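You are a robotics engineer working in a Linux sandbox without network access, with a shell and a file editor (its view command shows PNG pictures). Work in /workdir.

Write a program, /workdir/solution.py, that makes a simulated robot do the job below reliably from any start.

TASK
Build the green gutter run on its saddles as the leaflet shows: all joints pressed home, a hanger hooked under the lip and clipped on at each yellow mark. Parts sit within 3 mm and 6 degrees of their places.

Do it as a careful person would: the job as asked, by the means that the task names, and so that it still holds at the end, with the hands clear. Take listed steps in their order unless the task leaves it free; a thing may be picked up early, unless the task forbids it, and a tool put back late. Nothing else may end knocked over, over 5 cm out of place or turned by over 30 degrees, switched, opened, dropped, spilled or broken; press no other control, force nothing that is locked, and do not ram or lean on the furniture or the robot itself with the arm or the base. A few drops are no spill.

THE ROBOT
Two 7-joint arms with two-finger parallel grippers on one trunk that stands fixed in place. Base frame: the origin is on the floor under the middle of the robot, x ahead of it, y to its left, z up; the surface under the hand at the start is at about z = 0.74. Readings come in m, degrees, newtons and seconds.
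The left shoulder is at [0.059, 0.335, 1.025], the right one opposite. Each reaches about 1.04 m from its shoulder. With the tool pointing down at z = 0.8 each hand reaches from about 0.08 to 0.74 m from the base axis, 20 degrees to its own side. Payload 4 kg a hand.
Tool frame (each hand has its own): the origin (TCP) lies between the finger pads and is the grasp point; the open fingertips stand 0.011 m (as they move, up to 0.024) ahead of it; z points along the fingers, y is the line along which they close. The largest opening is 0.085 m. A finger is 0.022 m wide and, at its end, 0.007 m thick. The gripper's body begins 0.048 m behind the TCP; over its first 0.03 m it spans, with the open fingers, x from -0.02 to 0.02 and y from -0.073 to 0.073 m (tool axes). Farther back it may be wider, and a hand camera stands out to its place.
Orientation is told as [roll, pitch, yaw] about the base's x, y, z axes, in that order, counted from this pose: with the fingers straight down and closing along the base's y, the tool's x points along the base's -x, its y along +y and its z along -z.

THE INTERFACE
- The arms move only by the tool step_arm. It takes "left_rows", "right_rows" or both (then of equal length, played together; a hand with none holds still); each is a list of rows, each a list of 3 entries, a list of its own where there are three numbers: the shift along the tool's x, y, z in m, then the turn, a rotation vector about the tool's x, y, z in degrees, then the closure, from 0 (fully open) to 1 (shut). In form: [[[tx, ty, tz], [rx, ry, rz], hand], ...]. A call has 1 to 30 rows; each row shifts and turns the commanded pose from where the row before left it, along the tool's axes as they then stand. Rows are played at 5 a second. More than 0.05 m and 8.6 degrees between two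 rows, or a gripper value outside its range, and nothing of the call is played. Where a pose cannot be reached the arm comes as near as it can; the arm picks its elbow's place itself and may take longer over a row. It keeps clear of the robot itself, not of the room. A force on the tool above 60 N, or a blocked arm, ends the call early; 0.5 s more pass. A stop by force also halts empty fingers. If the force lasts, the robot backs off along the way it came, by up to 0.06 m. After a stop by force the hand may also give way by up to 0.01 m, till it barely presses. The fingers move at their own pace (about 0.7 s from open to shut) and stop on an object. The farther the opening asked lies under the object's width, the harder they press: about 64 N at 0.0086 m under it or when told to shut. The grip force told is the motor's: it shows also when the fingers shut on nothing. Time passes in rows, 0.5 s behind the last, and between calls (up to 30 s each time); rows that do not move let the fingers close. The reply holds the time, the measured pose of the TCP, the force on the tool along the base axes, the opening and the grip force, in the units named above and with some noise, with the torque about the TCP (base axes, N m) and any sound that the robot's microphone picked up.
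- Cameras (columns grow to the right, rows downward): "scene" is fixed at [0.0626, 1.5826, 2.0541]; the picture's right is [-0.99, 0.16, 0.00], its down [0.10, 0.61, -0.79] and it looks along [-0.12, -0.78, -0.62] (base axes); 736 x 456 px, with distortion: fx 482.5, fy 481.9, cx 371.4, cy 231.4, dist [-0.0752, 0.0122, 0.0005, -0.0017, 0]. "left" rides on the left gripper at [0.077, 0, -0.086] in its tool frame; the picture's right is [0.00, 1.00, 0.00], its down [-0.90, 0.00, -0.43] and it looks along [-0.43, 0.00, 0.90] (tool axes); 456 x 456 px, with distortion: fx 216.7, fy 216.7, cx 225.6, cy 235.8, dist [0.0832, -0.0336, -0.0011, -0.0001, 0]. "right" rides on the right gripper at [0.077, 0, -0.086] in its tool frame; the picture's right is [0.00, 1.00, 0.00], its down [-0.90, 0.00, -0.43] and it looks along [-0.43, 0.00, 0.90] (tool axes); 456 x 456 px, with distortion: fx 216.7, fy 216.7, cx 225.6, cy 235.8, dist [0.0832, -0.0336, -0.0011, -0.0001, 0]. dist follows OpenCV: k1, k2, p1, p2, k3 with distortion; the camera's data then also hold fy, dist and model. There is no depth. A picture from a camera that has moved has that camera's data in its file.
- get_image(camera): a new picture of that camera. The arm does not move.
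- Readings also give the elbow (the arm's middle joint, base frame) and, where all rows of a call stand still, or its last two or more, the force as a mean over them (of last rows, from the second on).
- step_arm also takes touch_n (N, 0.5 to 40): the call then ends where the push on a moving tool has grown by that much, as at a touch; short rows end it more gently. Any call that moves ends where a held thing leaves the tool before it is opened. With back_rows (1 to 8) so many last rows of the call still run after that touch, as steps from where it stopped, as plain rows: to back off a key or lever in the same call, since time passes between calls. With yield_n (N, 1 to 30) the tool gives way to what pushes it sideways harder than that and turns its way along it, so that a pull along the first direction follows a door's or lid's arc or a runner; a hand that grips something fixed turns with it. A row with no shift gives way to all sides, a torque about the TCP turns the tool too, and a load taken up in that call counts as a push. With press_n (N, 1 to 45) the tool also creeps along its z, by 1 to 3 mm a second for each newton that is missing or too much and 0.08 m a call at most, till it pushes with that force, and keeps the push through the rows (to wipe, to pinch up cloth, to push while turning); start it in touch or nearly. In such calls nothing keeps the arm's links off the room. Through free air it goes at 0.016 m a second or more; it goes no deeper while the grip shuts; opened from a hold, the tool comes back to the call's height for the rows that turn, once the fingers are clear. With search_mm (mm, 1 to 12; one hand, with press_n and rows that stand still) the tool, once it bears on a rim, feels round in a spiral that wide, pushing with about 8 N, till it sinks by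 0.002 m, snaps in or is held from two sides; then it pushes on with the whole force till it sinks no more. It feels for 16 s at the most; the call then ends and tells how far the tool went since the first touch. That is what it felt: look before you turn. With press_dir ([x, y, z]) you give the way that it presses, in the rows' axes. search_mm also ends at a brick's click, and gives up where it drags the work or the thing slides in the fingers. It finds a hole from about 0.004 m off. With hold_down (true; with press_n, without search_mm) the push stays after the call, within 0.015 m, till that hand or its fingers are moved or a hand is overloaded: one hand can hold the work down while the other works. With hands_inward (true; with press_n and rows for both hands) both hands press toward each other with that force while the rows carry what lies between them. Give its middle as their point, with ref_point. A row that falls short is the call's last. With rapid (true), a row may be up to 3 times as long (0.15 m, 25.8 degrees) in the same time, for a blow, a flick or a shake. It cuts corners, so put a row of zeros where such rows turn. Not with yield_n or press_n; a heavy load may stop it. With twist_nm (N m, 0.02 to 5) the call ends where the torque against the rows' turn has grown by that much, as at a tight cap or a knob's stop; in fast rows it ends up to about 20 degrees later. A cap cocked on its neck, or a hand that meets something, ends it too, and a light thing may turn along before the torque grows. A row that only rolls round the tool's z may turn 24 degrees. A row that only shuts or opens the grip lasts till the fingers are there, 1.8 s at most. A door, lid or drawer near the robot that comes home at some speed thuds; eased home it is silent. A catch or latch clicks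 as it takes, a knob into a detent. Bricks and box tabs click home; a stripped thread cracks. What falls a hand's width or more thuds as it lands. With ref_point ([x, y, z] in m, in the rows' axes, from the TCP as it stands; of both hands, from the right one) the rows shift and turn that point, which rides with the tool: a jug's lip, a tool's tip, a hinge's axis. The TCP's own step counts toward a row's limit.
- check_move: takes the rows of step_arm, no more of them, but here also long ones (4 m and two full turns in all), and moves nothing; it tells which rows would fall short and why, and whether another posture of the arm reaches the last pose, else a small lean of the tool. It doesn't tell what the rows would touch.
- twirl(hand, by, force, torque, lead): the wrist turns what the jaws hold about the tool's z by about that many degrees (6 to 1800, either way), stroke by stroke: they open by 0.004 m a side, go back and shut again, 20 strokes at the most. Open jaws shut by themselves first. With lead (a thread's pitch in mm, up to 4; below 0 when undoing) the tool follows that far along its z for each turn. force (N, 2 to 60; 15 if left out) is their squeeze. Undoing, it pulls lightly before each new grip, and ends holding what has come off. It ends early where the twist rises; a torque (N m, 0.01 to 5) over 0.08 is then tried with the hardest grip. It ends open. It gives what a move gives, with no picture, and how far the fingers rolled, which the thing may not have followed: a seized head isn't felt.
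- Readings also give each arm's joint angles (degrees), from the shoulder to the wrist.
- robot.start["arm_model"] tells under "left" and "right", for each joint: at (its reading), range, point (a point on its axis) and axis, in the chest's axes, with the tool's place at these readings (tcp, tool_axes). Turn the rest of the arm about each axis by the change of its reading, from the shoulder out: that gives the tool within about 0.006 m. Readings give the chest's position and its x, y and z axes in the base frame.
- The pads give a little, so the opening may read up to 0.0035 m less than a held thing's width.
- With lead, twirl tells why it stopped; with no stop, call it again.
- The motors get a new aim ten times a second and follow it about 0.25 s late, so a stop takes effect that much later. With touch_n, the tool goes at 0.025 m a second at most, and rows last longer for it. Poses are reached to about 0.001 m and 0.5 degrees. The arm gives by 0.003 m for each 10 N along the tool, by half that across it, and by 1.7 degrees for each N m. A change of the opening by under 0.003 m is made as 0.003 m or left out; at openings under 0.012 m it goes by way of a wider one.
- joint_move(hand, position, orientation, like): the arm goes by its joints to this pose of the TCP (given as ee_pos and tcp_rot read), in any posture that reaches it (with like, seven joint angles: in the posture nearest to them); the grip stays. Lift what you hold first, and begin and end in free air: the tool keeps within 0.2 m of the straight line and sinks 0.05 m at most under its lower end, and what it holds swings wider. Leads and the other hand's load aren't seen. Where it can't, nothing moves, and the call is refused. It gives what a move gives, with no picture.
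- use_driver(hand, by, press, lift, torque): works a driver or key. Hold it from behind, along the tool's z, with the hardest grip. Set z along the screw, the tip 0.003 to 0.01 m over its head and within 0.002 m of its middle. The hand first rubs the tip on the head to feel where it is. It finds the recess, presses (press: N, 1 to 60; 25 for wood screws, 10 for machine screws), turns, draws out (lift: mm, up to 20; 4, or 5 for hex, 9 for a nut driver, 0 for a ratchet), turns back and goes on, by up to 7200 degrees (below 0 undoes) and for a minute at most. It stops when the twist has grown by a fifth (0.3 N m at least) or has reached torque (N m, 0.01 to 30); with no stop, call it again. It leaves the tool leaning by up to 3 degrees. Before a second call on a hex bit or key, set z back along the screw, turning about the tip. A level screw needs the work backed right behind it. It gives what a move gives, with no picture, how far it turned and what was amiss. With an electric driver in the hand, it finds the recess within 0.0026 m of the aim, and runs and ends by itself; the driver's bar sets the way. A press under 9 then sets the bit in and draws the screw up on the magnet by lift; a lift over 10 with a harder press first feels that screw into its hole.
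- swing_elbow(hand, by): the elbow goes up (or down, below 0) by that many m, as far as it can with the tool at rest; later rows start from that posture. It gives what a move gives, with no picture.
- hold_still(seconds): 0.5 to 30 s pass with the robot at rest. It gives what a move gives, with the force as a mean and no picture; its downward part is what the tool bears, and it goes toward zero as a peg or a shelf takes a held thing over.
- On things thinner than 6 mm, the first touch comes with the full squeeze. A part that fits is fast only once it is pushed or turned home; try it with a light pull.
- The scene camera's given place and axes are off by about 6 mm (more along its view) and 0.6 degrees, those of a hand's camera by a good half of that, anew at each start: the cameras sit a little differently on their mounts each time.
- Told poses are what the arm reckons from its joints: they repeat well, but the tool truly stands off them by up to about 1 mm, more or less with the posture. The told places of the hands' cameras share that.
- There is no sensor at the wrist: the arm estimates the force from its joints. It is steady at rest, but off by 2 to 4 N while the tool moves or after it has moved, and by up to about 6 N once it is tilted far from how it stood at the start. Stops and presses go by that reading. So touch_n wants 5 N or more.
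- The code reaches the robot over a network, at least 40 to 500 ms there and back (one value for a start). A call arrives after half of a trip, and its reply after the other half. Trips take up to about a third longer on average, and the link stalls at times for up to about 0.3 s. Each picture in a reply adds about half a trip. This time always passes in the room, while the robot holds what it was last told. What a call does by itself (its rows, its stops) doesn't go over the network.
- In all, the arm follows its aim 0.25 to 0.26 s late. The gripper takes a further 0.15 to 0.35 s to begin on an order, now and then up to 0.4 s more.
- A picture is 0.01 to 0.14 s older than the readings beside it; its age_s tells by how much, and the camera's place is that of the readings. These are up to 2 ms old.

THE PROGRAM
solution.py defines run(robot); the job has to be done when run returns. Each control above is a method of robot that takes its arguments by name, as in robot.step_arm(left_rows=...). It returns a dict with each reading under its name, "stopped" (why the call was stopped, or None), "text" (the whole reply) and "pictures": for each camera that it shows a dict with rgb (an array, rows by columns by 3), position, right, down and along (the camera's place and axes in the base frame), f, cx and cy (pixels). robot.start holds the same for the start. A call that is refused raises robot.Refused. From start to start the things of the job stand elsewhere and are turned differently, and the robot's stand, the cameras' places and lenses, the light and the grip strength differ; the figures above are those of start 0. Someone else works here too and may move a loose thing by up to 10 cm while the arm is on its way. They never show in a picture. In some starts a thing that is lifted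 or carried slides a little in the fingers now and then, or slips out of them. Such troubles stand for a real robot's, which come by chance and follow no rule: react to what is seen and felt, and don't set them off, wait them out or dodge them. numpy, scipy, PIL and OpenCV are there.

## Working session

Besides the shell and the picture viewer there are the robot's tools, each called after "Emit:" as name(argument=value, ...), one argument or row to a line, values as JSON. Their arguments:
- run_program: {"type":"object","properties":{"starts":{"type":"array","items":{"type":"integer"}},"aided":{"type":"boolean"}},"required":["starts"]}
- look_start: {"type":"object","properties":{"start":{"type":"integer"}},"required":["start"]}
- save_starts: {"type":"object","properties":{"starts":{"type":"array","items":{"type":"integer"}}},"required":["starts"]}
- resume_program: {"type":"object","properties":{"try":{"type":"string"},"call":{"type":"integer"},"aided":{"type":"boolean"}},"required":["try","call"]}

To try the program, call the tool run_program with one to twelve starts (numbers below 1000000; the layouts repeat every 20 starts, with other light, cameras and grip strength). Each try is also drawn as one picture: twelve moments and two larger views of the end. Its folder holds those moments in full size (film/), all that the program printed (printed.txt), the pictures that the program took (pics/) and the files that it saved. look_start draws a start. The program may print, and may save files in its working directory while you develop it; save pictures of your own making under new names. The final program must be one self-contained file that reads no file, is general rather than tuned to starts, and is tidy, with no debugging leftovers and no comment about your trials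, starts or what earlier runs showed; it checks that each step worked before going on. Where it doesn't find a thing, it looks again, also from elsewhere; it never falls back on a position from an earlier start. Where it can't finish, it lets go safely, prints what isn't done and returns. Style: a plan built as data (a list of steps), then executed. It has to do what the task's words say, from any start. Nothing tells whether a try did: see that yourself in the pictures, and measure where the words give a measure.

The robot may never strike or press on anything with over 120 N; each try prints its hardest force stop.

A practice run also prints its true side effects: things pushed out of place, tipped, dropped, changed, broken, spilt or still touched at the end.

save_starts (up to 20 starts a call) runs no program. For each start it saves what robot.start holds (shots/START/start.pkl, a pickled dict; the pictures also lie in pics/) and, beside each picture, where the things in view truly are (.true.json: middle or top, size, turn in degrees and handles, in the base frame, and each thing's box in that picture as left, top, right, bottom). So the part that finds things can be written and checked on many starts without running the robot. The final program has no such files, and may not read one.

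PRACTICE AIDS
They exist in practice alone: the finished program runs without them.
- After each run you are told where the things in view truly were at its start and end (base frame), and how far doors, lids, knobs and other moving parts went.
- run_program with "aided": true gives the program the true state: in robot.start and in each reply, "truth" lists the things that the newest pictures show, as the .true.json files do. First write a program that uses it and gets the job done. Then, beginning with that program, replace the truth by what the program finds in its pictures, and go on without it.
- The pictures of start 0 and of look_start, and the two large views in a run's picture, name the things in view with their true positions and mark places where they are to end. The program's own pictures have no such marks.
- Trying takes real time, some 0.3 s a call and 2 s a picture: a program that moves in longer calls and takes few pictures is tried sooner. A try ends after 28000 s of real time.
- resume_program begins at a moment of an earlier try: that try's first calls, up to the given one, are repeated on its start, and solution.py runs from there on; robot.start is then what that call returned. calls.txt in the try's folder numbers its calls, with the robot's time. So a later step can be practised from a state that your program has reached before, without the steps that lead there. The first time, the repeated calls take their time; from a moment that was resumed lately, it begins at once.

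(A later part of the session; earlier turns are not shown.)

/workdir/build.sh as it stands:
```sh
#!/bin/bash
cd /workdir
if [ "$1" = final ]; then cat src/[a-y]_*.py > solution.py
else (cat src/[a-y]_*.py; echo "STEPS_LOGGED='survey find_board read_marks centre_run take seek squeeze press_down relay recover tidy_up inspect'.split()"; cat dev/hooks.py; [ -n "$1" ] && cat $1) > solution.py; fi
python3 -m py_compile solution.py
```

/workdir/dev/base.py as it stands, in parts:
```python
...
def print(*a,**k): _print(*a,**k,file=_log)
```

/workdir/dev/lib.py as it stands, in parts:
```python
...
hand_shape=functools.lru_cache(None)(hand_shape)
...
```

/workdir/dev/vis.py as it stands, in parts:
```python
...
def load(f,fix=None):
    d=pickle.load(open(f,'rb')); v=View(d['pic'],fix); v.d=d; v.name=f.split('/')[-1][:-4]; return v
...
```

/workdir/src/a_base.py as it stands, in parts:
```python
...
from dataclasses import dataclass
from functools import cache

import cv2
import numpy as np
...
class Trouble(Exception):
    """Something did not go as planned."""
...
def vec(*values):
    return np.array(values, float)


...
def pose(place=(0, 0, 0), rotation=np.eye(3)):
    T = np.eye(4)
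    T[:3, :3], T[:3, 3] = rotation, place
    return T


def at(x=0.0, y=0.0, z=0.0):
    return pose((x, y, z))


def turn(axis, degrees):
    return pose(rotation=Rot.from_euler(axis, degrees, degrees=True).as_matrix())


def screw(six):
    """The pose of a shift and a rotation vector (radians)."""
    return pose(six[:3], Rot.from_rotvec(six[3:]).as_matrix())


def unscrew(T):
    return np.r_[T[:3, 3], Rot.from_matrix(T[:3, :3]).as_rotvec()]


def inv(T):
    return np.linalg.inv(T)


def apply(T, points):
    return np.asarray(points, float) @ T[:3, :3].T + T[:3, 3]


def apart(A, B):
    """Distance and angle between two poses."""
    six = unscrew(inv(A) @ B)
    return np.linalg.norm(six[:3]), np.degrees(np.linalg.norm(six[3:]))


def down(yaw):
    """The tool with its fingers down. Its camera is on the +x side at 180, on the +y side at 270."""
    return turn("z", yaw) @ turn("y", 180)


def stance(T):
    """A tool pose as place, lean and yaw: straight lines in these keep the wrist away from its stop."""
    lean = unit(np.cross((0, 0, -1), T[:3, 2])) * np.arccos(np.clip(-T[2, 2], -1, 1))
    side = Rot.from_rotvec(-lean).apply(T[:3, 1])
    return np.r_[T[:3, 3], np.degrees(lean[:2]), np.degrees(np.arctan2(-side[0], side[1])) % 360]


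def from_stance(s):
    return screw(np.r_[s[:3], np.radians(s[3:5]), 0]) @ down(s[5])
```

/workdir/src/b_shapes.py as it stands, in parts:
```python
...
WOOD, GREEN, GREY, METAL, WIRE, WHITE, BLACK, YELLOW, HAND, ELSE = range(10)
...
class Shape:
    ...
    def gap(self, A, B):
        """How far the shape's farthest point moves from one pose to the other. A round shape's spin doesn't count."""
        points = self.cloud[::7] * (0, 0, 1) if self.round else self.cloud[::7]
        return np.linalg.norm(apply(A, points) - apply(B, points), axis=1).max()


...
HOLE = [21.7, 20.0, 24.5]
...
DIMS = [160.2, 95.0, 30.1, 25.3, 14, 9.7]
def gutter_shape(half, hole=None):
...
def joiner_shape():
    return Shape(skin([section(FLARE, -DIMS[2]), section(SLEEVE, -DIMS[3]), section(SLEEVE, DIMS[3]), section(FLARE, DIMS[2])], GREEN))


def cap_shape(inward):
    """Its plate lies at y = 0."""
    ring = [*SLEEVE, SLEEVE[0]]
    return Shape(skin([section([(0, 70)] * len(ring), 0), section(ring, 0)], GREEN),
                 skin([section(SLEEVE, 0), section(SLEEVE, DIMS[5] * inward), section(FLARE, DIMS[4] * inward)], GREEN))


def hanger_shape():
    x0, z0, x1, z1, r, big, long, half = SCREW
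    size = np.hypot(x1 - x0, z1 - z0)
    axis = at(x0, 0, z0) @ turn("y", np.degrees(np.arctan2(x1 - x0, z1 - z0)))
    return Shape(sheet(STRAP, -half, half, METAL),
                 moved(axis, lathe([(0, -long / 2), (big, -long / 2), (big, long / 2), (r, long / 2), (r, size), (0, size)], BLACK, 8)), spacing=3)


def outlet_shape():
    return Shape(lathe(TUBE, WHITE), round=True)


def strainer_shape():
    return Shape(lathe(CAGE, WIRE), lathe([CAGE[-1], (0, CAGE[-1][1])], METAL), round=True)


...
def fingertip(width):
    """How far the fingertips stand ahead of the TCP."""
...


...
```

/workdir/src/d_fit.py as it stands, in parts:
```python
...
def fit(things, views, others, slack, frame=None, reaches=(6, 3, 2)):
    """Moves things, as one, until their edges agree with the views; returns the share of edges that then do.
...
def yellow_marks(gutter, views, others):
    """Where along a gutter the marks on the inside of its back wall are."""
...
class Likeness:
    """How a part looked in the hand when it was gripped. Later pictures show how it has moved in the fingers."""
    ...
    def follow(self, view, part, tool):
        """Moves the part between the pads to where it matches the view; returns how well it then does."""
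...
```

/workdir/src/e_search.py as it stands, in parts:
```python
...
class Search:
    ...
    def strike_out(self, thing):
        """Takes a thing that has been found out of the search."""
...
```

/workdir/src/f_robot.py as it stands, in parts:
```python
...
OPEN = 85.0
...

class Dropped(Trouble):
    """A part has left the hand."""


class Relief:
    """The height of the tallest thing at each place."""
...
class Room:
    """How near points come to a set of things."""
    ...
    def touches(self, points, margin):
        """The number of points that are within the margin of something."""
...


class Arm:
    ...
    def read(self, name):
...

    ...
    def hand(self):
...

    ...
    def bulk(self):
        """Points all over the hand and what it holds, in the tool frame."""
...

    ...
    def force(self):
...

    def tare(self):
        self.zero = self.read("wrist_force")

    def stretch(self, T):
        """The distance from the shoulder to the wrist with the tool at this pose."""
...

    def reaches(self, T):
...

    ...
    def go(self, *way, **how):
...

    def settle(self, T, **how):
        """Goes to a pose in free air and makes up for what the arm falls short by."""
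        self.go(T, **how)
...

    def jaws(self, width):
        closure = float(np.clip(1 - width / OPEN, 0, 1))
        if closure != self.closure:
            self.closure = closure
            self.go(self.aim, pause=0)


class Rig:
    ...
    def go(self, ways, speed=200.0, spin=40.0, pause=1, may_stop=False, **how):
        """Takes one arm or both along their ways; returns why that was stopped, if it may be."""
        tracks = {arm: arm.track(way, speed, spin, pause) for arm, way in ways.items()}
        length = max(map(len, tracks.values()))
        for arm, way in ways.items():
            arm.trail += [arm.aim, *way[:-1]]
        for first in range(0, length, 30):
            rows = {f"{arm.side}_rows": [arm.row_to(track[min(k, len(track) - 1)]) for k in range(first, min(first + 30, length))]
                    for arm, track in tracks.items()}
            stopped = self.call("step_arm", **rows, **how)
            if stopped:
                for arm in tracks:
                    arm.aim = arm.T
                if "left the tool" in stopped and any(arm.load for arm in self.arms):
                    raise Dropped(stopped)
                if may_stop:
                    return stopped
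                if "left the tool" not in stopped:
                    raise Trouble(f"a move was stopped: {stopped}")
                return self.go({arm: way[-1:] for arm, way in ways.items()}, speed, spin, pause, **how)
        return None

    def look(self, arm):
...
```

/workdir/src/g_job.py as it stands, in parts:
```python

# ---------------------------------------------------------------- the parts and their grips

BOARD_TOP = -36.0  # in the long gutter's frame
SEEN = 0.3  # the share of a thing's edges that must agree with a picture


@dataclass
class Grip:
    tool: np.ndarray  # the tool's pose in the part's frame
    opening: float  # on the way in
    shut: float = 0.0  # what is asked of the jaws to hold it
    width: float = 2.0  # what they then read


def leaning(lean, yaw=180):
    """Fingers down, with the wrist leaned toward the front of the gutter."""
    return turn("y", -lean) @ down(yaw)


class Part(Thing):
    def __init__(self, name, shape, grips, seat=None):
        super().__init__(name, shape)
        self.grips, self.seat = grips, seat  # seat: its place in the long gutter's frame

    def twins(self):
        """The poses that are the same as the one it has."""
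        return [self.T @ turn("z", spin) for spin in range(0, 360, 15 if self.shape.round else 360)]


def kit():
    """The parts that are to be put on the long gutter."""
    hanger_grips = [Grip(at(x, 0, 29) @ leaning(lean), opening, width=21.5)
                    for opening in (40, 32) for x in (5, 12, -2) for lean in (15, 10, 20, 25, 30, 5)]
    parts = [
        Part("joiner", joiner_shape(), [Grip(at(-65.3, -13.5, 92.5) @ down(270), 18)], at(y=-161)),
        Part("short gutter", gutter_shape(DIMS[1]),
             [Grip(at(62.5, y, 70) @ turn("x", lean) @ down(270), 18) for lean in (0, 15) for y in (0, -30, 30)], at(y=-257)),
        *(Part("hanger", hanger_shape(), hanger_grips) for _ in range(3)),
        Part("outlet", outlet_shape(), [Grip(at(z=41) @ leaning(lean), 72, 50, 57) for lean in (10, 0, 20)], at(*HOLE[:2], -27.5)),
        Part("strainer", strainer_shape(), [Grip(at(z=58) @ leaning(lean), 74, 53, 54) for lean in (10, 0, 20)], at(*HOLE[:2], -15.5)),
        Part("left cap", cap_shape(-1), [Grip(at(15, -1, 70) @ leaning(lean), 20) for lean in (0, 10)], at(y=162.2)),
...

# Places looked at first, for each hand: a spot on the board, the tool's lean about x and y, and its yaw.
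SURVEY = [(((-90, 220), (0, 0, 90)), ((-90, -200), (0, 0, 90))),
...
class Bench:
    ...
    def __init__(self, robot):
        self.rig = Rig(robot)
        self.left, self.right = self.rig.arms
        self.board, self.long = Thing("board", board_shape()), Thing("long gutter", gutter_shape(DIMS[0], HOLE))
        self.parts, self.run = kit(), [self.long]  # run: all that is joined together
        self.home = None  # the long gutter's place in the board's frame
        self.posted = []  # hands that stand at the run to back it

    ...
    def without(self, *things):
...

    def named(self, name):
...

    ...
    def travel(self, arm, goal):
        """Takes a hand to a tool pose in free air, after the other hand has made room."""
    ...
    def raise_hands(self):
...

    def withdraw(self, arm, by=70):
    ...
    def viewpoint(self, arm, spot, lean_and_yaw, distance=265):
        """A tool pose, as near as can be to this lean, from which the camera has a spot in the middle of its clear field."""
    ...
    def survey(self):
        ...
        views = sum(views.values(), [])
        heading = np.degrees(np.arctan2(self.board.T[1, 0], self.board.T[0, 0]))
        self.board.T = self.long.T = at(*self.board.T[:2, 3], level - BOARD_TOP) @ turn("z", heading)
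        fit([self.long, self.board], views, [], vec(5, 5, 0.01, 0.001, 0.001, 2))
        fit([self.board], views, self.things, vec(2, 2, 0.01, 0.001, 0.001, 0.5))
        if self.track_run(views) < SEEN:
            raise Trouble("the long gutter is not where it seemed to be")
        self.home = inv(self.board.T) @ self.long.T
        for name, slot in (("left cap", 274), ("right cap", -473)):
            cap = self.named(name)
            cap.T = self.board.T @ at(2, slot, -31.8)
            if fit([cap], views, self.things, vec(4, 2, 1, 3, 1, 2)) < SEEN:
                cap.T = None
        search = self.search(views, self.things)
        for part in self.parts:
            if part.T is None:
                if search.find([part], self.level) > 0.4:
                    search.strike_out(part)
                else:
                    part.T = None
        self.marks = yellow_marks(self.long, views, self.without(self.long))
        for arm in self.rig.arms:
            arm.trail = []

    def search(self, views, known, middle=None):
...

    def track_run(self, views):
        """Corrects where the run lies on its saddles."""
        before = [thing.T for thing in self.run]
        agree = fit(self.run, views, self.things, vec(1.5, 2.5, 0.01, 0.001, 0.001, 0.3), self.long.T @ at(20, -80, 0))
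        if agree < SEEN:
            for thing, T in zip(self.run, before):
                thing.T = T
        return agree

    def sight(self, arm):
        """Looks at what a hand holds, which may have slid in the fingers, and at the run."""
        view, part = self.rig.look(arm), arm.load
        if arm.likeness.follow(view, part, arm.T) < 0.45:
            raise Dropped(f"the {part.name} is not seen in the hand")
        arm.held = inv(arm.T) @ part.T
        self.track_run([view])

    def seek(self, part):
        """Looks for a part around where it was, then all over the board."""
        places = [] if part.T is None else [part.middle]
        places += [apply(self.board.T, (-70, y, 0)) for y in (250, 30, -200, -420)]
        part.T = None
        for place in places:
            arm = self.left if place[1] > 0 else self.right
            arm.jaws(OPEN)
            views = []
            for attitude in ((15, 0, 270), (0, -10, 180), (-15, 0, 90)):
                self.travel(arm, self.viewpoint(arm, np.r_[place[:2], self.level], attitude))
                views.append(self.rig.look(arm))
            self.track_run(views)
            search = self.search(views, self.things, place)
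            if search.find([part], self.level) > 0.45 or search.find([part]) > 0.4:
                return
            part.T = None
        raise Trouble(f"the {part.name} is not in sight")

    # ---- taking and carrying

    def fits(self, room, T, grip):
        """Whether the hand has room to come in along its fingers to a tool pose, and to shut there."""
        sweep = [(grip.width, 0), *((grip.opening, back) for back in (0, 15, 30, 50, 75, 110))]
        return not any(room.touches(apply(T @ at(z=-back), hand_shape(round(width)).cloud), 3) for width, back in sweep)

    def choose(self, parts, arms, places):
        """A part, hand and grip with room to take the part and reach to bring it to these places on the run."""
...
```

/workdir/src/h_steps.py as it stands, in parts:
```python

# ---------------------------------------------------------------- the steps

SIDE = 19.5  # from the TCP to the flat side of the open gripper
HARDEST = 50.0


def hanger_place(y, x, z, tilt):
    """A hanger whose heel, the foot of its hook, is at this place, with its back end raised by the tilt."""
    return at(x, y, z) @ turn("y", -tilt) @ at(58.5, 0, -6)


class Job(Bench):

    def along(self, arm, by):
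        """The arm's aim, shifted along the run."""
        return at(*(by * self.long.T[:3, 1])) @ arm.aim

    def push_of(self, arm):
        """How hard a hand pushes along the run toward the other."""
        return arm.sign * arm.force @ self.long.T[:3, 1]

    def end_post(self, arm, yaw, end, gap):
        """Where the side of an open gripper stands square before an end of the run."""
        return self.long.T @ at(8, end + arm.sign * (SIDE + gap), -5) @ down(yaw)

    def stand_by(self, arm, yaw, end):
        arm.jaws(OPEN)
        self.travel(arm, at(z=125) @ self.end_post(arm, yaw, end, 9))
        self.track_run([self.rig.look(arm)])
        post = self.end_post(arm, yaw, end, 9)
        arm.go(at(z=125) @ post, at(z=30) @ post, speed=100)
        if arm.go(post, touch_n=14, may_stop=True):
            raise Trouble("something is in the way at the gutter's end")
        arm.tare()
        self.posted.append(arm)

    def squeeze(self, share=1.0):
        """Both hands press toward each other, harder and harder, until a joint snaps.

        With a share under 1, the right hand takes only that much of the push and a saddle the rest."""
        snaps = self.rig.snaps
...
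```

```bash
cd /workdir; cp -r src /tmp/src_048; python3 - <<'E'
def sub(p,a,b):
    s=open(p).read(); assert a in s,(p,a); open(p,'w').write(s.replace(a,b))
sub('src/f_robot.py','''            arm.trail += [arm.aim, *way[:-1]]
''','''            arm.trail += [arm.T, *way[:-1]]
''')
sub('src/f_robot.py','''    def jaws(self, width):''','''    def retrace(self):
        """Goes back into free air the way it came."""
        gaps = [sum(apart(self.T, T)) for T in self.trail]
        way = [self.T]
        for T in reversed(self.trail[:int(np.argmin(gaps)) or 1] if gaps else []):
            if sum(apart(way[-1], T)) > 2.5:
                way.append(T)
        self.go(*way, speed=50, spin=15, may_stop=True)
        self.aim, self.trail = self.T, []

    def jaws(self, width):''')
sub('src/f_robot.py','''class Dropped(Trouble):
    """A part has left the hand."""


''','')
sub('src/f_robot.py','''                if "left the tool" in stopped and any(arm.load for arm in self.arms):
                    raise Dropped(stopped)
''','''                    if arm.load and "left the tool" in stopped and f"{arm.side} hand" in stopped:
                        raise arm.lose()
''')
sub('src/f_robot.py','''    def tare(self):''','''    def lose(self):
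        part, self.load = self.load, None
        part.lose()
        return Trouble(f"the {part.name} has slipped out of the hand")

    def tare(self):''')
open('src/g_parts.py','w').write('''
# ---------------------------------------------------------------- the parts and their grips

BOARD_TOP = -36.0  # in the long gutter's frame
SEEN = 0.3  # the share of a thing's edges that must agree with a picture


@dataclass(eq=False)
class Grip:
    tool: np.ndarray  # the tool's pose in the part's frame
    opening: float  # on the way in
    shut: float = 0.0  # what is asked of the jaws to hold it
    width: float = 2.0  # what they then read


def leaning(lean, yaw=180):
    """Fingers down, with the wrist leaned toward the front of the gutter."""
    return turn("y", -lean) @ down(yaw)


def wall_grips(ys):
    return [Grip(at(62.5, y, 70) @ turn("x", lean) @ down(270), 18) for lean in (0, 15, -15, 30, -30) for y in ys]


def pinches(*spots):
    """Grips from all round each spot, which is given as its place, the axis along which the fingers close, and its width."""
    across = {"x": turn("z", 90), "y": np.eye(4), "z": turn("x", 90)}
    return [Grip(at(*place) @ across[axis] @ turn("y", angle) @ turn("z", side) @ at(z=-ahead),
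                 min(width + 15, OPEN), width - 4 if width > 30 else 0, width)
            for ahead in (2, 9, 16) for place, axis, width in spots for angle in range(0, 360, 15) for side in (0, 180)]


@dataclass(eq=False)
class Part(Thing):
    name: str
    shape: Shape
    seat: np.ndarray  # its place in the long gutter's frame
    grips: list  # those with which it is put on the run, the best first
    pinches: list  # those with which it can be turned over or moved aside
    rests: list  # how it may be laid down, the best first, each with the tilt from which it falls into that
    slot: np.ndarray = None  # a cap's place in the board's frame: it stands only there
    T: np.ndarray = None  # unknown until it is found
    last_seen: np.ndarray = None
    rack: np.ndarray = None  # where it lay at first

    def lose(self):
        self.last_seen, self.T = self.middle, None

    def twins(self):
        """The poses that are the same as the one it has."""
        return [self.T @ turn("z", spin) for spin in range(0, 360, 15 if self.shape.round else 360)]


def kit():
    """The parts that are to be put on the long gutter."""
    upright, on_back, on_ends = np.eye(4), turn("y", 90), (turn("x", 90), turn("x", -90))
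    joiner = Part("joiner", joiner_shape(), at(y=-161), [Grip(at(-65.3, -13.5, 92.5) @ down(270), 18)],
                  pinches(((66, 0, 70), "x", 2), *(((66, y, 45), "x", 2) for y in (-14, 14)), *(((22, y, -3), "z", 2) for y in (-14, 14)),
                          ((60, 0, 45), "y", 59), ((22, 0, 3), "y", 59), ((-40, 0, 40), "y", 59)),
                  [(upright, 25), (on_back, 25), *((end, 15) for end in on_ends)])
    short = Part("short gutter", gutter_shape(DIMS[1]), at(y=-257), wall_grips((0, -30, 30)),
                 pinches(*(((62.5, y, 70), "x", 2) for y in (0, -60, 60)), *(((62.5, y, 45), "x", 2) for y in (-78, 78)),
                         *(((22, y, 0), "z", 2) for y in (-78, 78))),
                 [(upright, 30), (on_back, 30), *((end, 5) for end in on_ends)])
    hangers = [Part("hanger", hanger_shape(), None,
                    [Grip(at(x, 0, 29) @ leaning(lean), opening, width=22)
                     for opening in (40, 32) for x in (5, 12, -2) for lean in (15, 10, 20, 25, 30, 5)],
                    pinches(((15, 0, 18), "y", 22), ((-35, 0, 10), "y", 22), ((50, 0, 15), "y", 22),
                            *(((60, y, 20), "x", 5) for y in (-5, 5)), *(((-60, y, 15), "x", 5) for y in (-5, 5)),
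                            *(((-25, y, 2), "z", 2) for y in (-4, 4))),
                    [(upright, 20), *((side, 30) for side in on_ends)]) for _ in range(3)]
    outlet = Part("outlet", outlet_shape(), at(*HOLE[:2], -27.5),
                  [Grip(at(z=41) @ leaning(lean), 72, 50, 57) for lean in (10, 0, 20)],
                  pinches(((0, 0, 30), "y", 57), ((0, 0, 12), "y", 46), ((0, 12, 16.5), "z", 33)), [(upright, 30), (on_back, 30)])
    strainer = Part("strainer", strainer_shape(), at(*HOLE[:2], -15.5),
                    [Grip(at(z=58) @ leaning(lean), 72, 53, 55) for lean in (10, 0, 20)],
                    pinches(((0, 0, 40), "y", 55), ((0, 0, 38), "z", 75)), [(upright, 10), (on_back, 50)])
    caps = [Part(name, cap_shape(-out), at(y=seat), [Grip(at(15, -out, 70) @ leaning(lean), 20) for lean in (0, 10, 20)],
                 pinches(*(((66, -9 * out, z), "x", 2) for z in (45, 70)), ((15, -out, 70), "y", 2), ((-66, -7 * out, 75), "z", 26)),
                 [(upright, 0), (turn("x", -90 * out), 75)], at(2, slot, -31.8))
            for name, out, seat, slot in (("left cap", 1, 162.2, 274), ("right cap", -1, -354, -473))]
    return [joiner, short, *hangers, outlet, strainer, *caps]


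def spun_like(T, other):
    """A round part's pose, spun about its axis to face the same way as the other pose."""
    x = inv(T)[:3, :3] @ other[:3, 0]
    return T @ turn("z", np.degrees(np.arctan2(x[1], x[0])))

''')
s=open('src/g_job.py').read()
s=s[s.index('# Places looked at first'):s.index('    # ---- taking and carrying')]
s='\n# ---------------------------------------------------------------- looking and moving\n\n'+s.rstrip()+'\n\n'
def rep(a,b):
    global s
    assert a in s,a; s=s.replace(a,b)
rep('''        self.posted = []  # hands''','''        self.marks = []  # where along the run the hangers go
        self.posted = []  # hands''')
rep('''        for name, slot in (("left cap", 274), ("right cap", -473)):
            cap = self.named(name)
            cap.T = self.board.T @ at(2, slot, -31.8)
''','''        for cap in (part for part in self.parts if part.slot is not None):
            cap.T = self.board.T @ cap.slot
''')
rep('''                    search.strike_out(part)
''','''                    search.strike_out(part)
                    part.rack = part.middle
''')
rep('''    def track_run(self, views):
        """Corrects where the run lies on its saddles."""
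        before = [thing.T for thing in self.run]
        agree = fit(self.run, views, self.things, vec(1.5, 2.5, 0.01, 0.001, 0.001, 0.3), self.long.T @ at(20, -80, 0))
        if agree < SEEN:
            for thing, T in zip(self.run, before):
                thing.T = T
        return agree
''','''    def place_run(self, T):
        self.long.T = T
        for part in self.run[1:]:
            part.T = T @ part.seat

    def track_run(self, views, slack=vec(1.5, 2.5, 0.01, 0.001, 0.001, 0.3)):
        """Corrects where the run lies, by its green parts."""
        before, green = self.long.T, [thing for thing in self.run if GREEN in thing.shape.stuff]
        agree = fit(green, views, self.things, slack, before @ at(20, -80, 0))
        self.place_run(self.long.T if agree > SEEN else before)
        return agree

    def inspect(self):
        """Looks along the whole run, and finds it and the board anew: the run may have slid, or rolled onto a saddle's cheek."""
        views = []
        for ys, attitude in (((150, -200), (0, -25, 180)), ((60, -340), (0, 0, 180))):
            self.rig.go({arm: self.way(arm, self.viewpoint(arm, apply(self.board.T, (0, y, 0)), attitude, 290))
                         for arm, y in zip(self.rig.arms, ys)})
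            views += [self.rig.look(arm) for arm in self.rig.arms]
        for arm in self.rig.arms:
            arm.trail = []
        fit([self.board], views, self.things, vec(4, 6, 0.01, 0.001, 0.001, 1), reaches=(9, 5, 3, 2))
        home, tried = self.board.T @ self.home, []
        y = (inv(home) @ self.long.T)[1, 3]
        flat, free = vec(4, 6, 0.01, 0.001, 0.001, 1), vec(5, 6, 3, 1, 5, 1.5)
        for start, slack in (*((at(y=y + by), flat) for by in (0, -15, -30, -45, 15)),
                             (at(6, y, 3) @ turn("y", -6), free), (at(-6, y, 3) @ turn("y", 6), free)):
            self.place_run(home @ start)
            tried.append((self.track_run(views, slack) - 0.05 * (slack is free), self.long.T))
            if tried[-1][0] > 0.6:
                break
        agree, T = max(tried, key=lambda entry: entry[0])
        self.place_run(T)
        if agree < SEEN:
            raise Trouble("the run is not seen on its saddles")
        return views
''')
rep('''        if arm.likeness.follow(view, part, arm.T) < 0.45:
            raise Dropped(f"the {part.name} is not seen in the hand")
''','''        if arm.likeness and arm.likeness.follow(view, part, arm.T) < 0.45:
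            raise Trouble(f"the {part.name} is not seen in the hand")
''')
rep('''        places = [] if part.T is None else [part.middle]
        places += [apply(self.board.T, (-70, y, 0)) for y in (250, 30, -200, -420)]
        part.T = None
''','''        places = [] if part.last_seen is None else [part.last_seen]
        places += [apply(self.board.T, (-70, y, 0)) for y in (250, 30, -200, -420)]
''')
rep('''np.r_[place[:2], self.level], attitude))''','''np.r_[place[:2], self.level], attitude, 300))''')
open('src/h_bench.py','w').write(s)
open('src/i_hands.py','w').write('''
# ---------------------------------------------------------------- taking, carrying and laying down

class Handling(Bench):

    @property
    def loose(self):
        return [part for part in self.parts if part not in self.run]

    def fits(self, room, T, grip, closed=None):
        """Whether the hand has room to come in along its fingers to a tool pose, and to shut there."""
        for width, back in (closed or grip.width, 0), *((grip.opening, back) for back in (0, 15, 30, 50, 75, 110)):
            points = apply(T @ at(z=-back), hand_shape(round(width)).cloud)
            if points[:, 2].min() < self.level - 10 or room.touches(points, 2.5 if closed else 3):
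                return False
        return apply(inv(self.board.T), points)[:, 0].max() < 200

    def choose(self, parts, arms, places):
        """A part, hand and grip with room to take the part and reach to bring it to these places on the run."""
        options = []
        for part in parts:
            for rank, grip in enumerate(part.grips):
                for twin in part.twins():
                    T = twin @ grip.tool
                    poses = [T, T @ at(z=-50), *(self.long.T @ place @ grip.tool for place in places)]
                    swing = apart(T, poses[-1])[1]
                    options += [(rank + max(map(arm.stretch, poses)) / 30 + swing / 30, part, twin, arm, grip)
                                for arm in arms if lean_of(T) < 50 and all(map(arm.reaches, poses))]
        rooms = {part: Room(self.without(part)) for part in parts}
        for _, part, twin, arm, grip in sorted(options, key=lambda option: option[0]):
            if self.fits(rooms[part], twin @ grip.tool, grip):
                part.T = twin
                return part, arm, grip
        return None

    def above(self, T):
        """The tool pose, back along the fingers, at which the open hand is over everything."""
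        relief, points = Relief(self.things, 8), hand_shape(85).cloud
        poses = [T @ at(z=-back) for back in range(45, 250, 15)]
        return next((B for B in poses if relief.room(apply(B, points)) > 12), poses[-1])

    def pick(self, part, arm, grip):
        """Takes a last look at a part and grips it. Returns False if it is no longer where it was."""
        arm.jaws(OPEN)
        self.travel(arm, self.above(part.T @ grip.tool))
        before = part.T
        if fit([part], [self.rig.look(arm)], self.things, vec(4, 4, 0.3, 0.3, 0.3, 4), reaches=(9, 5, 3, 2)) < SEEN:
            part.T = before
            part.lose()
            return False
        if part.shape.round:
            part.T = spun_like(part.T, before)
        if part.shape.gap(before, part.T) > 5:
            return False
        T = part.T @ grip.tool
        arm.jaws(grip.opening)
        arm.settle(T @ at(z=-42), speed=80)
        if arm.go(T, touch_n=14, may_stop=True):
            part.lose()
            raise Trouble(f"the fingers met something at the {part.name}")
        arm.jaws(grip.shut)
        if abs(arm.width - grip.width) > 3.5:
            arm.jaws(grip.opening)
            part.lose()
            raise Trouble(f"the fingers missed the {part.name}")
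        off = unscrew(inv(arm.T) @ T) * (1, 0, 1, 0, 1, 0)  # the pads centre the part and turn it square to them
        arm.load, arm.grip, arm.held = part, grip, screw(off) @ inv(grip.tool)
        part.T, arm.trail = arm.T @ arm.held, []
        arm.likeness = None if part.slot is not None else Likeness(self.rig.look(arm), part)  # a cap is seen only edge on
        self.draw_out(arm)
        return True

    def draw_out(self, arm):
        """Slides a part that has just been gripped out from under whatever overhangs it."""
        room, points = Room(self.without(arm.load)), apply(arm.T, arm.bulk[::2])

        def scrape(shift):
            path = np.r_[np.linspace((0, 0, 6), (*shift, 6), 4), np.linspace((*shift, 6), (*shift, 140), 12)]
            return sum(room.touches(points + step, 2) for step in path) + np.linalg.norm(shift) / 5

        if arm.load.slot is None and scrape((0, 0)) > 12:
            shifts = [far * vec(np.cos(a), np.sin(a)) for far in (0, 20, 45, 80) for a in np.arange(8 if far else 1) * np.pi / 4]
            arm.go(at(z=6) @ arm.aim, at(*min(shifts, key=scrape), 6) @ arm.aim, speed=40)
            arm.trail = []

    def take(self, parts, arms, places):
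        """Takes one of these parts so that it can be brought to these places; returns the hand that has it."""
        for _ in range(10):
            for part in parts:
                if part.T is None:
                    self.seek(part)
            choice = self.choose(parts, arms, places)
            if choice is None:
                self.free_up(parts[0])
            elif self.pick(*choice):
                return choice[1]
        raise Trouble(f"the {parts[0].name} cannot be taken")

    def tool_for(self, arm, place):
        """The tool pose that has the held part at this place in the long gutter's frame."""
        return self.long.T @ place @ inv(arm.held)

    def bring(self, arm, place):
        """Carries the held part to a place by the run, and sets it there by sight."""
        self.travel(arm, self.tool_for(arm, place))
        self.aim_at(arm, place)

    def aim_at(self, arm, place):
        for _ in range(3):
            self.sight(arm)
            off = arm.load.shape.gap(arm.load.T, self.long.T @ place)
            arm.aim = arm.T
            arm.settle(self.tool_for(arm, place), speed=30, spin=10)
            if off < 3:
                break
        arm.tare()

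    def let_go(self, arm, opening=None):
        arm.load = None
        arm.jaws(opening or arm.grip.opening)

    def free_up(self, part):
        raise Trouble(f"there is no way to take the {part.name}")

    def put_down(self, arm):
        raise Trouble(f"cannot put down")

''')
sub('src/a_base.py','''def from_stance(s):''','''def lean_of(T):
    return np.linalg.norm(stance(T)[3:5])


def from_stance(s):''')
open('src/j_steps.py','w').write('''
# ---------------------------------------------------------------- the steps

SIDE = 19.5  # from the TCP to the flat side of the open gripper
SADDLE = -238.0  # the near face of the short gutter's first saddle
HARDEST = 50.0
HOOKING = [(-30, 110, 30), (-36, 64, 30), (-47, 63.5, 30), (-52, 65, 30), (-56.5, 67, 22), (-59, 67.5, 15), (-58, 67.5, 8),
           (-55, 67, 4), (-54, 67, 0)]  # the way of a hanger's heel: x, z and tilt


def hanger_place(y, x, z, tilt):
    """A hanger whose heel, the foot of its hook, is at this place, with its back end raised by the tilt."""
    return at(x, y, z) @ turn("y", -tilt) @ at(58.5, 0, -6)


class Job(Handling):

    # ---- pressing

    def along(self, arm, by):
        """The arm's aim, shifted along the run."""
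        return at(*(by * self.long.T[:3, 1])) @ arm.aim

    def end_post(self, arm, yaw, end, gap):
        """Where the side of an open gripper stands square before an end of the run."""
        return self.long.T @ at(8, end + arm.sign * (SIDE + gap), -5) @ down(yaw)

    def stand_by(self, arm, yaw, end):
        arm.jaws(OPEN)
        self.travel(arm, at(z=125) @ self.end_post(arm, yaw, end, 9))
        self.track_run([self.rig.look(arm)])
        post = self.end_post(arm, yaw, end, 9)
        arm.go(at(z=125) @ post, at(z=30) @ post, speed=100)
        if arm.go(post, touch_n=14, may_stop=True):
            raise Trouble("something is in the way at the gutter's end")
        arm.tare()
        self.posted.append(arm)

    def hold(self, arm, frame, grips):
        """Takes hold of the run with the first of these grips that the hand can reach."""
        room = Room(self.things)
        grip = next((grip for grip in grips if arm.reaches(at(z=60) @ frame @ grip.tool)
                     and self.fits(room, frame @ grip.tool, grip, 14)), None)
        if grip is None:
            raise Trouble(f"the {arm.side} hand finds no hold on the run")
        tool = inv(self.long.T) @ frame @ grip.tool
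        arm.jaws(OPEN)
        self.travel(arm, self.above(self.long.T @ tool))
        self.track_run([self.rig.look(arm)])
        arm.jaws(grip.opening)
        arm.settle(self.long.T @ tool @ at(z=-48), speed=80)
        if arm.go(self.long.T @ tool, touch_n=14, may_stop=True):
            raise Trouble("the fingers met something at the run")
        arm.jaws(0)
        arm.tare()
        self.posted.append(arm)

    def squeeze(self, share=1.0):
        """Both hands press toward each other, harder and harder, until a joint snaps.

        With a share under 1, the right hand takes only that much of the push and a saddle the rest."""
        span = self.left.T[1, 3] - self.right.T[1, 3]
        for want in np.arange(5, HARDEST + 12, 4.0).clip(None, HARDEST):
            if self.rig.snaps or self.left.T[1, 3] - self.right.T[1, 3] < span - 22:
                break
            pushes = vec(*(arm.sign * arm.force @ self.long.T[:3, 1] for arm in self.rig.arms))
            steps = (0.7 * (want * vec(1, share) - (pushes if share < 1 else pushes.mean()))).clip(-3, 4)
            if self.rig.go({arm: [self.along(arm, -arm.sign * step)] for arm, step in zip(self.rig.arms, steps)},
                           speed=15, pause=2, may_stop=True):
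                break
        self.rig.go({arm: [arm.T] for arm in self.rig.arms}, speed=40, pause=2, may_stop=True)
        return self.rig.snaps > 0

    def press_down(self, arm, most, step=4.0):
        """Presses straight down until a snap or this force."""
        for _ in range(int(45 / step)):
            if self.rig.snaps or arm.force[2] > most or arm.go(at(z=-step) @ arm.aim, speed=25, may_stop=True):
                break
        arm.go(arm.T, speed=40, may_stop=True)
        return self.rig.snaps > 0

    def join(self, part):
        part.T = self.long.T @ part.seat
        self.run.append(part)

    def lies_at(self, part, place, within):
        return part.T is not None and part.shape.gap(part.T, self.long.T @ place) < within

    # ---- the leaflet's steps

    def put_joiner(self, joiner):
        left, right = self.rig.arms
        self.take([joiner], [right], [joiner.seat])
        self.stand_by(left, 90, DIMS[0])
        self.bring(right, at(0, -38, -0.7) @ joiner.seat)
        left.go(self.end_post(left, 90, DIMS[0], 0), speed=20)
        self.slide_on(right, at(z=-0.7) @ joiner.seat)
        slide = SADDLE + DIMS[2] + 4 - (inv(self.board.T) @ self.long.T @ joiner.seat)[1, 3]
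        self.rig.go({arm: [self.along(arm, slide)] for arm in self.rig.arms}, speed=30, pause=2)
        if not self.squeeze(0.53):
            raise Trouble("the joiner does not snap")
        self.join(joiner)
        right.load, right.trail, left.trail = None, [], []
        self.rig.go({left: [self.end_post(left, 90, DIMS[0], 9)], right: [self.tool_for(right, joiner.seat)]}, speed=30)
        self.let_go(right)
        self.raise_hands()

    def slide_on(self, arm, place):
        """Slides the held part along the run into its place."""
        arm.go(self.tool_for(arm, place), speed=20, pause=2)
        if abs(arm.force @ self.long.T[:3, 1]) > 12 or not self.lies_at(arm.load, place, 7):
            raise Trouble(f"the {arm.load.name} catches on the way in")

    def put_short(self, short):
        left, right = self.rig.arms
        if not self.lies_at(short, at(y=-4) @ short.seat, 6):
            self.take([short], [right], [short.seat])
            self.stand_by(left, 90, DIMS[0])
            self.bring(right, at(0, -38, 1.5) @ short.seat)
            left.go(self.end_post(left, 90, DIMS[0], 0), speed=20)
            self.slide_on(right, at(0, -2, 0.5) @ short.seat)
            self.let_go(right)
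            self.withdraw(right)
        else:
            self.stand_by(left, 90, DIMS[0])
            left.go(self.end_post(left, 90, DIMS[0], 0), speed=20)
        end = (inv(self.long.T) @ short.T)[1, 3] - DIMS[1]
        self.stand_by(right, 270, end)
        right.go(self.end_post(right, 270, end, 0), speed=20)
        if not self.squeeze():
            raise Trouble("the short gutter does not snap")
        self.join(short)
        self.rig.go({arm: [self.along(arm, arm.sign * 10)] for arm in self.rig.arms}, speed=30)
        self.raise_hands()

    def read_marks(self):
        for lean, y in ((-35, 0), (-25, 0), (-35, -160), (-35, 160)):
            arm = self.left if y > 0 else self.right
            self.travel(arm, self.viewpoint(arm, apply(self.long.T, (40, y - 257 * (y == 0), 0)), (0, lean, 180), 220))
            views = [self.rig.look(arm)]
            self.track_run(views)
            for gutter in (self.long, self.named("short gutter")):
                for mark in yellow_marks(gutter, views, self.without(gutter)):
                    mark += (inv(self.long.T) @ gutter.T)[1, 3]
                    if all(abs(mark - known) > 20 for known in self.marks):
                        self.marks = sorted([*self.marks, mark])
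            if len(self.marks) == 3:
                return
        raise Trouble("the three yellow marks are not found")

    def put_hanger(self, number):
        y = self.marks[number]
        way = [hanger_place(y, *point) for point in HOOKING]
        hangers = [part for part in self.loose if part.name == "hanger"]
        arm = self.take([part for part in hangers if part.last_seen is not None][:1] or hangers, self.rig.arms, [way[0], way[-1]])
        hanger = arm.load
        hanger.seat = hanger_place(y, -55, 67.5, 0)
        self.bring(arm, way[0])
        arm.go(self.tool_for(arm, way[1]), speed=60)
        self.aim_at(arm, way[1])
        arm.go(*(self.tool_for(arm, place) for place in way[2:4]), speed=20, pause=0)
        self.sight(arm)
        arm.go(*(self.tool_for(arm, place) for place in way[3:6]), speed=20, spin=10, pause=0)
        self.sight(arm)
        if np.linalg.norm(arm.force) > 12:
            raise Trouble("the hanger's hook does not go under the lip")
        arm.go(*(self.tool_for(arm, place) for place in way[5:]), speed=20, spin=10, pause=0)
        self.press_down(arm, 30, 5)
        self.sight(arm)
        if not self.lies_at(hanger, hanger.seat, 5):
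            raise Trouble("the hanger does not clip on")
        self.let_go(arm)
        self.join(hanger)
        self.withdraw(arm)

    def lower_into(self, arm, heights):
        """Lowers the held part, by sight, through these heights over its seat and on till it is borne."""
        part = arm.load
        self.travel(arm, self.tool_for(arm, at(z=heights[0]) @ part.seat))
        for height in heights[1:]:
            self.aim_at(arm, at(z=height) @ part.seat)
        arm.go(self.tool_for(arm, part.seat), touch_n=9, may_stop=True)
        arm.go(arm.T, speed=20)
        self.sight(arm)
        if not self.lies_at(part, part.seat, 13):
            raise Trouble(f"the {part.name} does not go in")

    def put_outlet(self, outlet):
        if not self.lies_at(outlet, outlet.seat, 8):
            arm = self.take([outlet], self.rig.arms, [outlet.seat])
            self.lower_into(arm, (125, 90, 36))
            self.let_go(arm, 66)
            outlet.T = self.long.T @ outlet.seat
            arm.go(outlet.T @ at(z=70) @ down(180), speed=60)
        else:
            arm = min(self.rig.arms, key=lambda arm: arm.stretch(outlet.T @ down(180)))
            self.travel(arm, outlet.T @ at(z=150) @ down(180))
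        arm.jaws(44)
        arm.go(outlet.T @ at(z=65) @ down(180), speed=60)
        arm.tare()
        arm.go(outlet.T @ at(z=33 + fingertip(44)) @ down(180), speed=25)
        if not self.press_down(arm, HARDEST):
            outlet.lose()
            raise Trouble("the outlet does not snap")
        self.join(outlet)
        self.withdraw(arm, 100)

    def put_strainer(self, strainer):
        arm = self.take([strainer], self.rig.arms, [strainer.seat])
        self.lower_into(arm, (115, 70, 28))
        if not self.lies_at(strainer, strainer.seat, 5):
            raise Trouble("the strainer does not go home")
        self.let_go(arm, 68)
        self.join(strainer)
        self.withdraw(arm)
        arm.jaws(0)  # TEST
        arm.go(strainer.T @ at(z=75.5 + 24.5 + 8) @ down(180), speed=40); arm.tare()  # TEST
        self.press_down(arm, 42, 4); self.withdraw(arm)  # TEST

    def put_cap(self, cap):
        """The cap comes in low and is lifted till it bears the gutter's end: that sets its height, however it sits in the fingers."""
        arm, other = self.rig.arms if cap.name == "left cap" else self.rig.arms[::-1]
        self.take([cap], [arm], [cap.seat])
        if arm is self.left:
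            end = self.named("short gutter").seat[1, 3] - DIMS[1]
            self.stand_by(other, 90, end)
            other.go(self.end_post(other, 90, end, 0), speed=20)
        else:
            self.hold(other, self.named("left cap").T, self.named("left cap").grips)
        self.bring(arm, at(0, arm.sign * 24, -2) @ cap.seat)
        self.slide_on(arm, at(0, arm.sign * 2, -2) @ cap.seat)
        for lift in (3, 7, 11):
            arm.go(self.tool_for(arm, at(0, arm.sign, lift) @ cap.seat), speed=10)
            if self.squeeze():
                break
        else:
            raise Trouble(f"the {cap.name} does not snap")
        self.join(cap)
        arm.load, arm.trail, other.trail = None, [], []
        arm.go(at(z=1 - lift) @ arm.aim, speed=10)
        self.let_go(arm)
        if arm is self.left:
            other.go(self.along(other, -10), speed=30)
        else:
            other.jaws(20)
        self.raise_hands()

    def centre_run(self, within=1.5):
        """Sets the run back where the long gutter lay at first, with a hand on the back wall near each end."""
        for _ in range(4):
            self.inspect()
            home = self.board.T @ self.home
            if max(part.shape.gap(part.T, home @ inv(self.long.T) @ part.T) for part in self.run) < within:
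                return
            far = (-310, -220) if self.named("short gutter") in self.run else ()
            self.hold(self.left, self.long.T, wall_grips((70, 140, 0, -30)))
            self.hold(self.right, self.long.T, wall_grips((*far, -115, -130)))
            goals = {arm: home @ inv(self.long.T) @ arm.T for arm in self.rig.arms}
            if self.long.T[2, 3] > home[2, 3] + 1:
                self.rig.go({arm: [at(z=8) @ arm.aim, at(z=12) @ T] for arm, T in goals.items()}, speed=15, spin=10)
            for _ in range(2):
                for arm in goals:
                    arm.aim = arm.T
                self.rig.go({arm: [T] for arm, T in goals.items()}, speed=15, spin=10, pause=2)
            self.rig.go({arm: [arm.T] for arm in goals}, speed=15)
            self.place_run(home)
            for arm in goals:
                arm.jaws(18)
            for arm in goals:
                self.withdraw(arm)
                arm.jaws(OPEN)
            self.posted = []
        raise Trouble("the run does not come to lie in its place")

    def recover(self):
        """Backs both hands out, lays down what they hold, and sees to it that the run lies on its saddles."""
        for arm in sorted(self.rig.arms, key=lambda arm: bool(arm.load)):
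            if not arm.load and arm.width < 10:
                arm.jaws(18)
            arm.retrace()
        self.raise_hands()
        for arm in self.rig.arms:
            if arm.load:
                self.put_down(arm)
            arm.jaws(OPEN)
        if self.home is not None:
            self.centre_run(8)


@dataclass
class Step:
    what: str
    action: Callable
    part: str = None  # the part that it puts on the run
    number: int = None  # which hanger

    def done(self, job):
        return sum(part.name == self.part for part in job.run) > (self.number or 0)

    def carry_out(self, job):
        arguments = [] if self.part is None else [job.named(self.part) if self.number is None else self.number]
        self.action(job, *arguments)


def plan():
    return [Step("find the board and the parts", Job.survey),
            Step("press the joiner onto the long gutter", Job.put_joiner, "joiner"),
            Step("press the short gutter into the joiner", Job.put_short, "short gutter"),
            Step("find the yellow marks", Job.read_marks),
            *(Step(f"hook and clip on hanger {number + 1}", Job.put_hanger, "hanger", number) for number in range(3)),
            Step("press the outlet into its hole", Job.put_outlet, "outlet"),
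            Step("set the strainer into the outlet", Job.put_strainer, "strainer"),
            Step("press on the left cap", Job.put_cap, "left cap"),
            Step("press on the right cap", Job.put_cap, "right cap"),
            Step("set the run in its place on the saddles", Job.centre_run)]


def run(robot):
    job, steps = Job(robot), plan()
    for number, step in enumerate(steps):
        job.rig.snaps = 0
        for attempt in range(6):
            try:
                if attempt:
                    job.recover()
                if not step.done(job):
                    step.carry_out(job)
                break
            except Trouble as trouble:
                print(f"{step.what}: {trouble}")
        else:
            print("not done:", "; ".join(step.what for step in steps[number:]))
            return
''')
sub('src/a_base.py','from functools import cache\n','from functools import cache\nfrom typing import Callable\n')
import os; os.remove('src/g_job.py'); os.remove('src/h_steps.py')
E
sed -i 's/for attempt in range(6)/for attempt in range(3)/' src/j_steps.py
sed -i "s/relay recover tidy_up inspect/relay recover put_down free_up hold inspect/" build.sh; ./build.sh; python3 - <<'E'
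exec(open('/workdir/dev/lib.py').read())
t=time.time(); k=kit(); print(time.time()-t,[len(p.pinches) for p in k], len(hand_shape(85).cloud))
E
```

```text
0.48952627182006836 [1152, 1008, 1296, 1296, 1296, 432, 288, 576, 576] 7584
```

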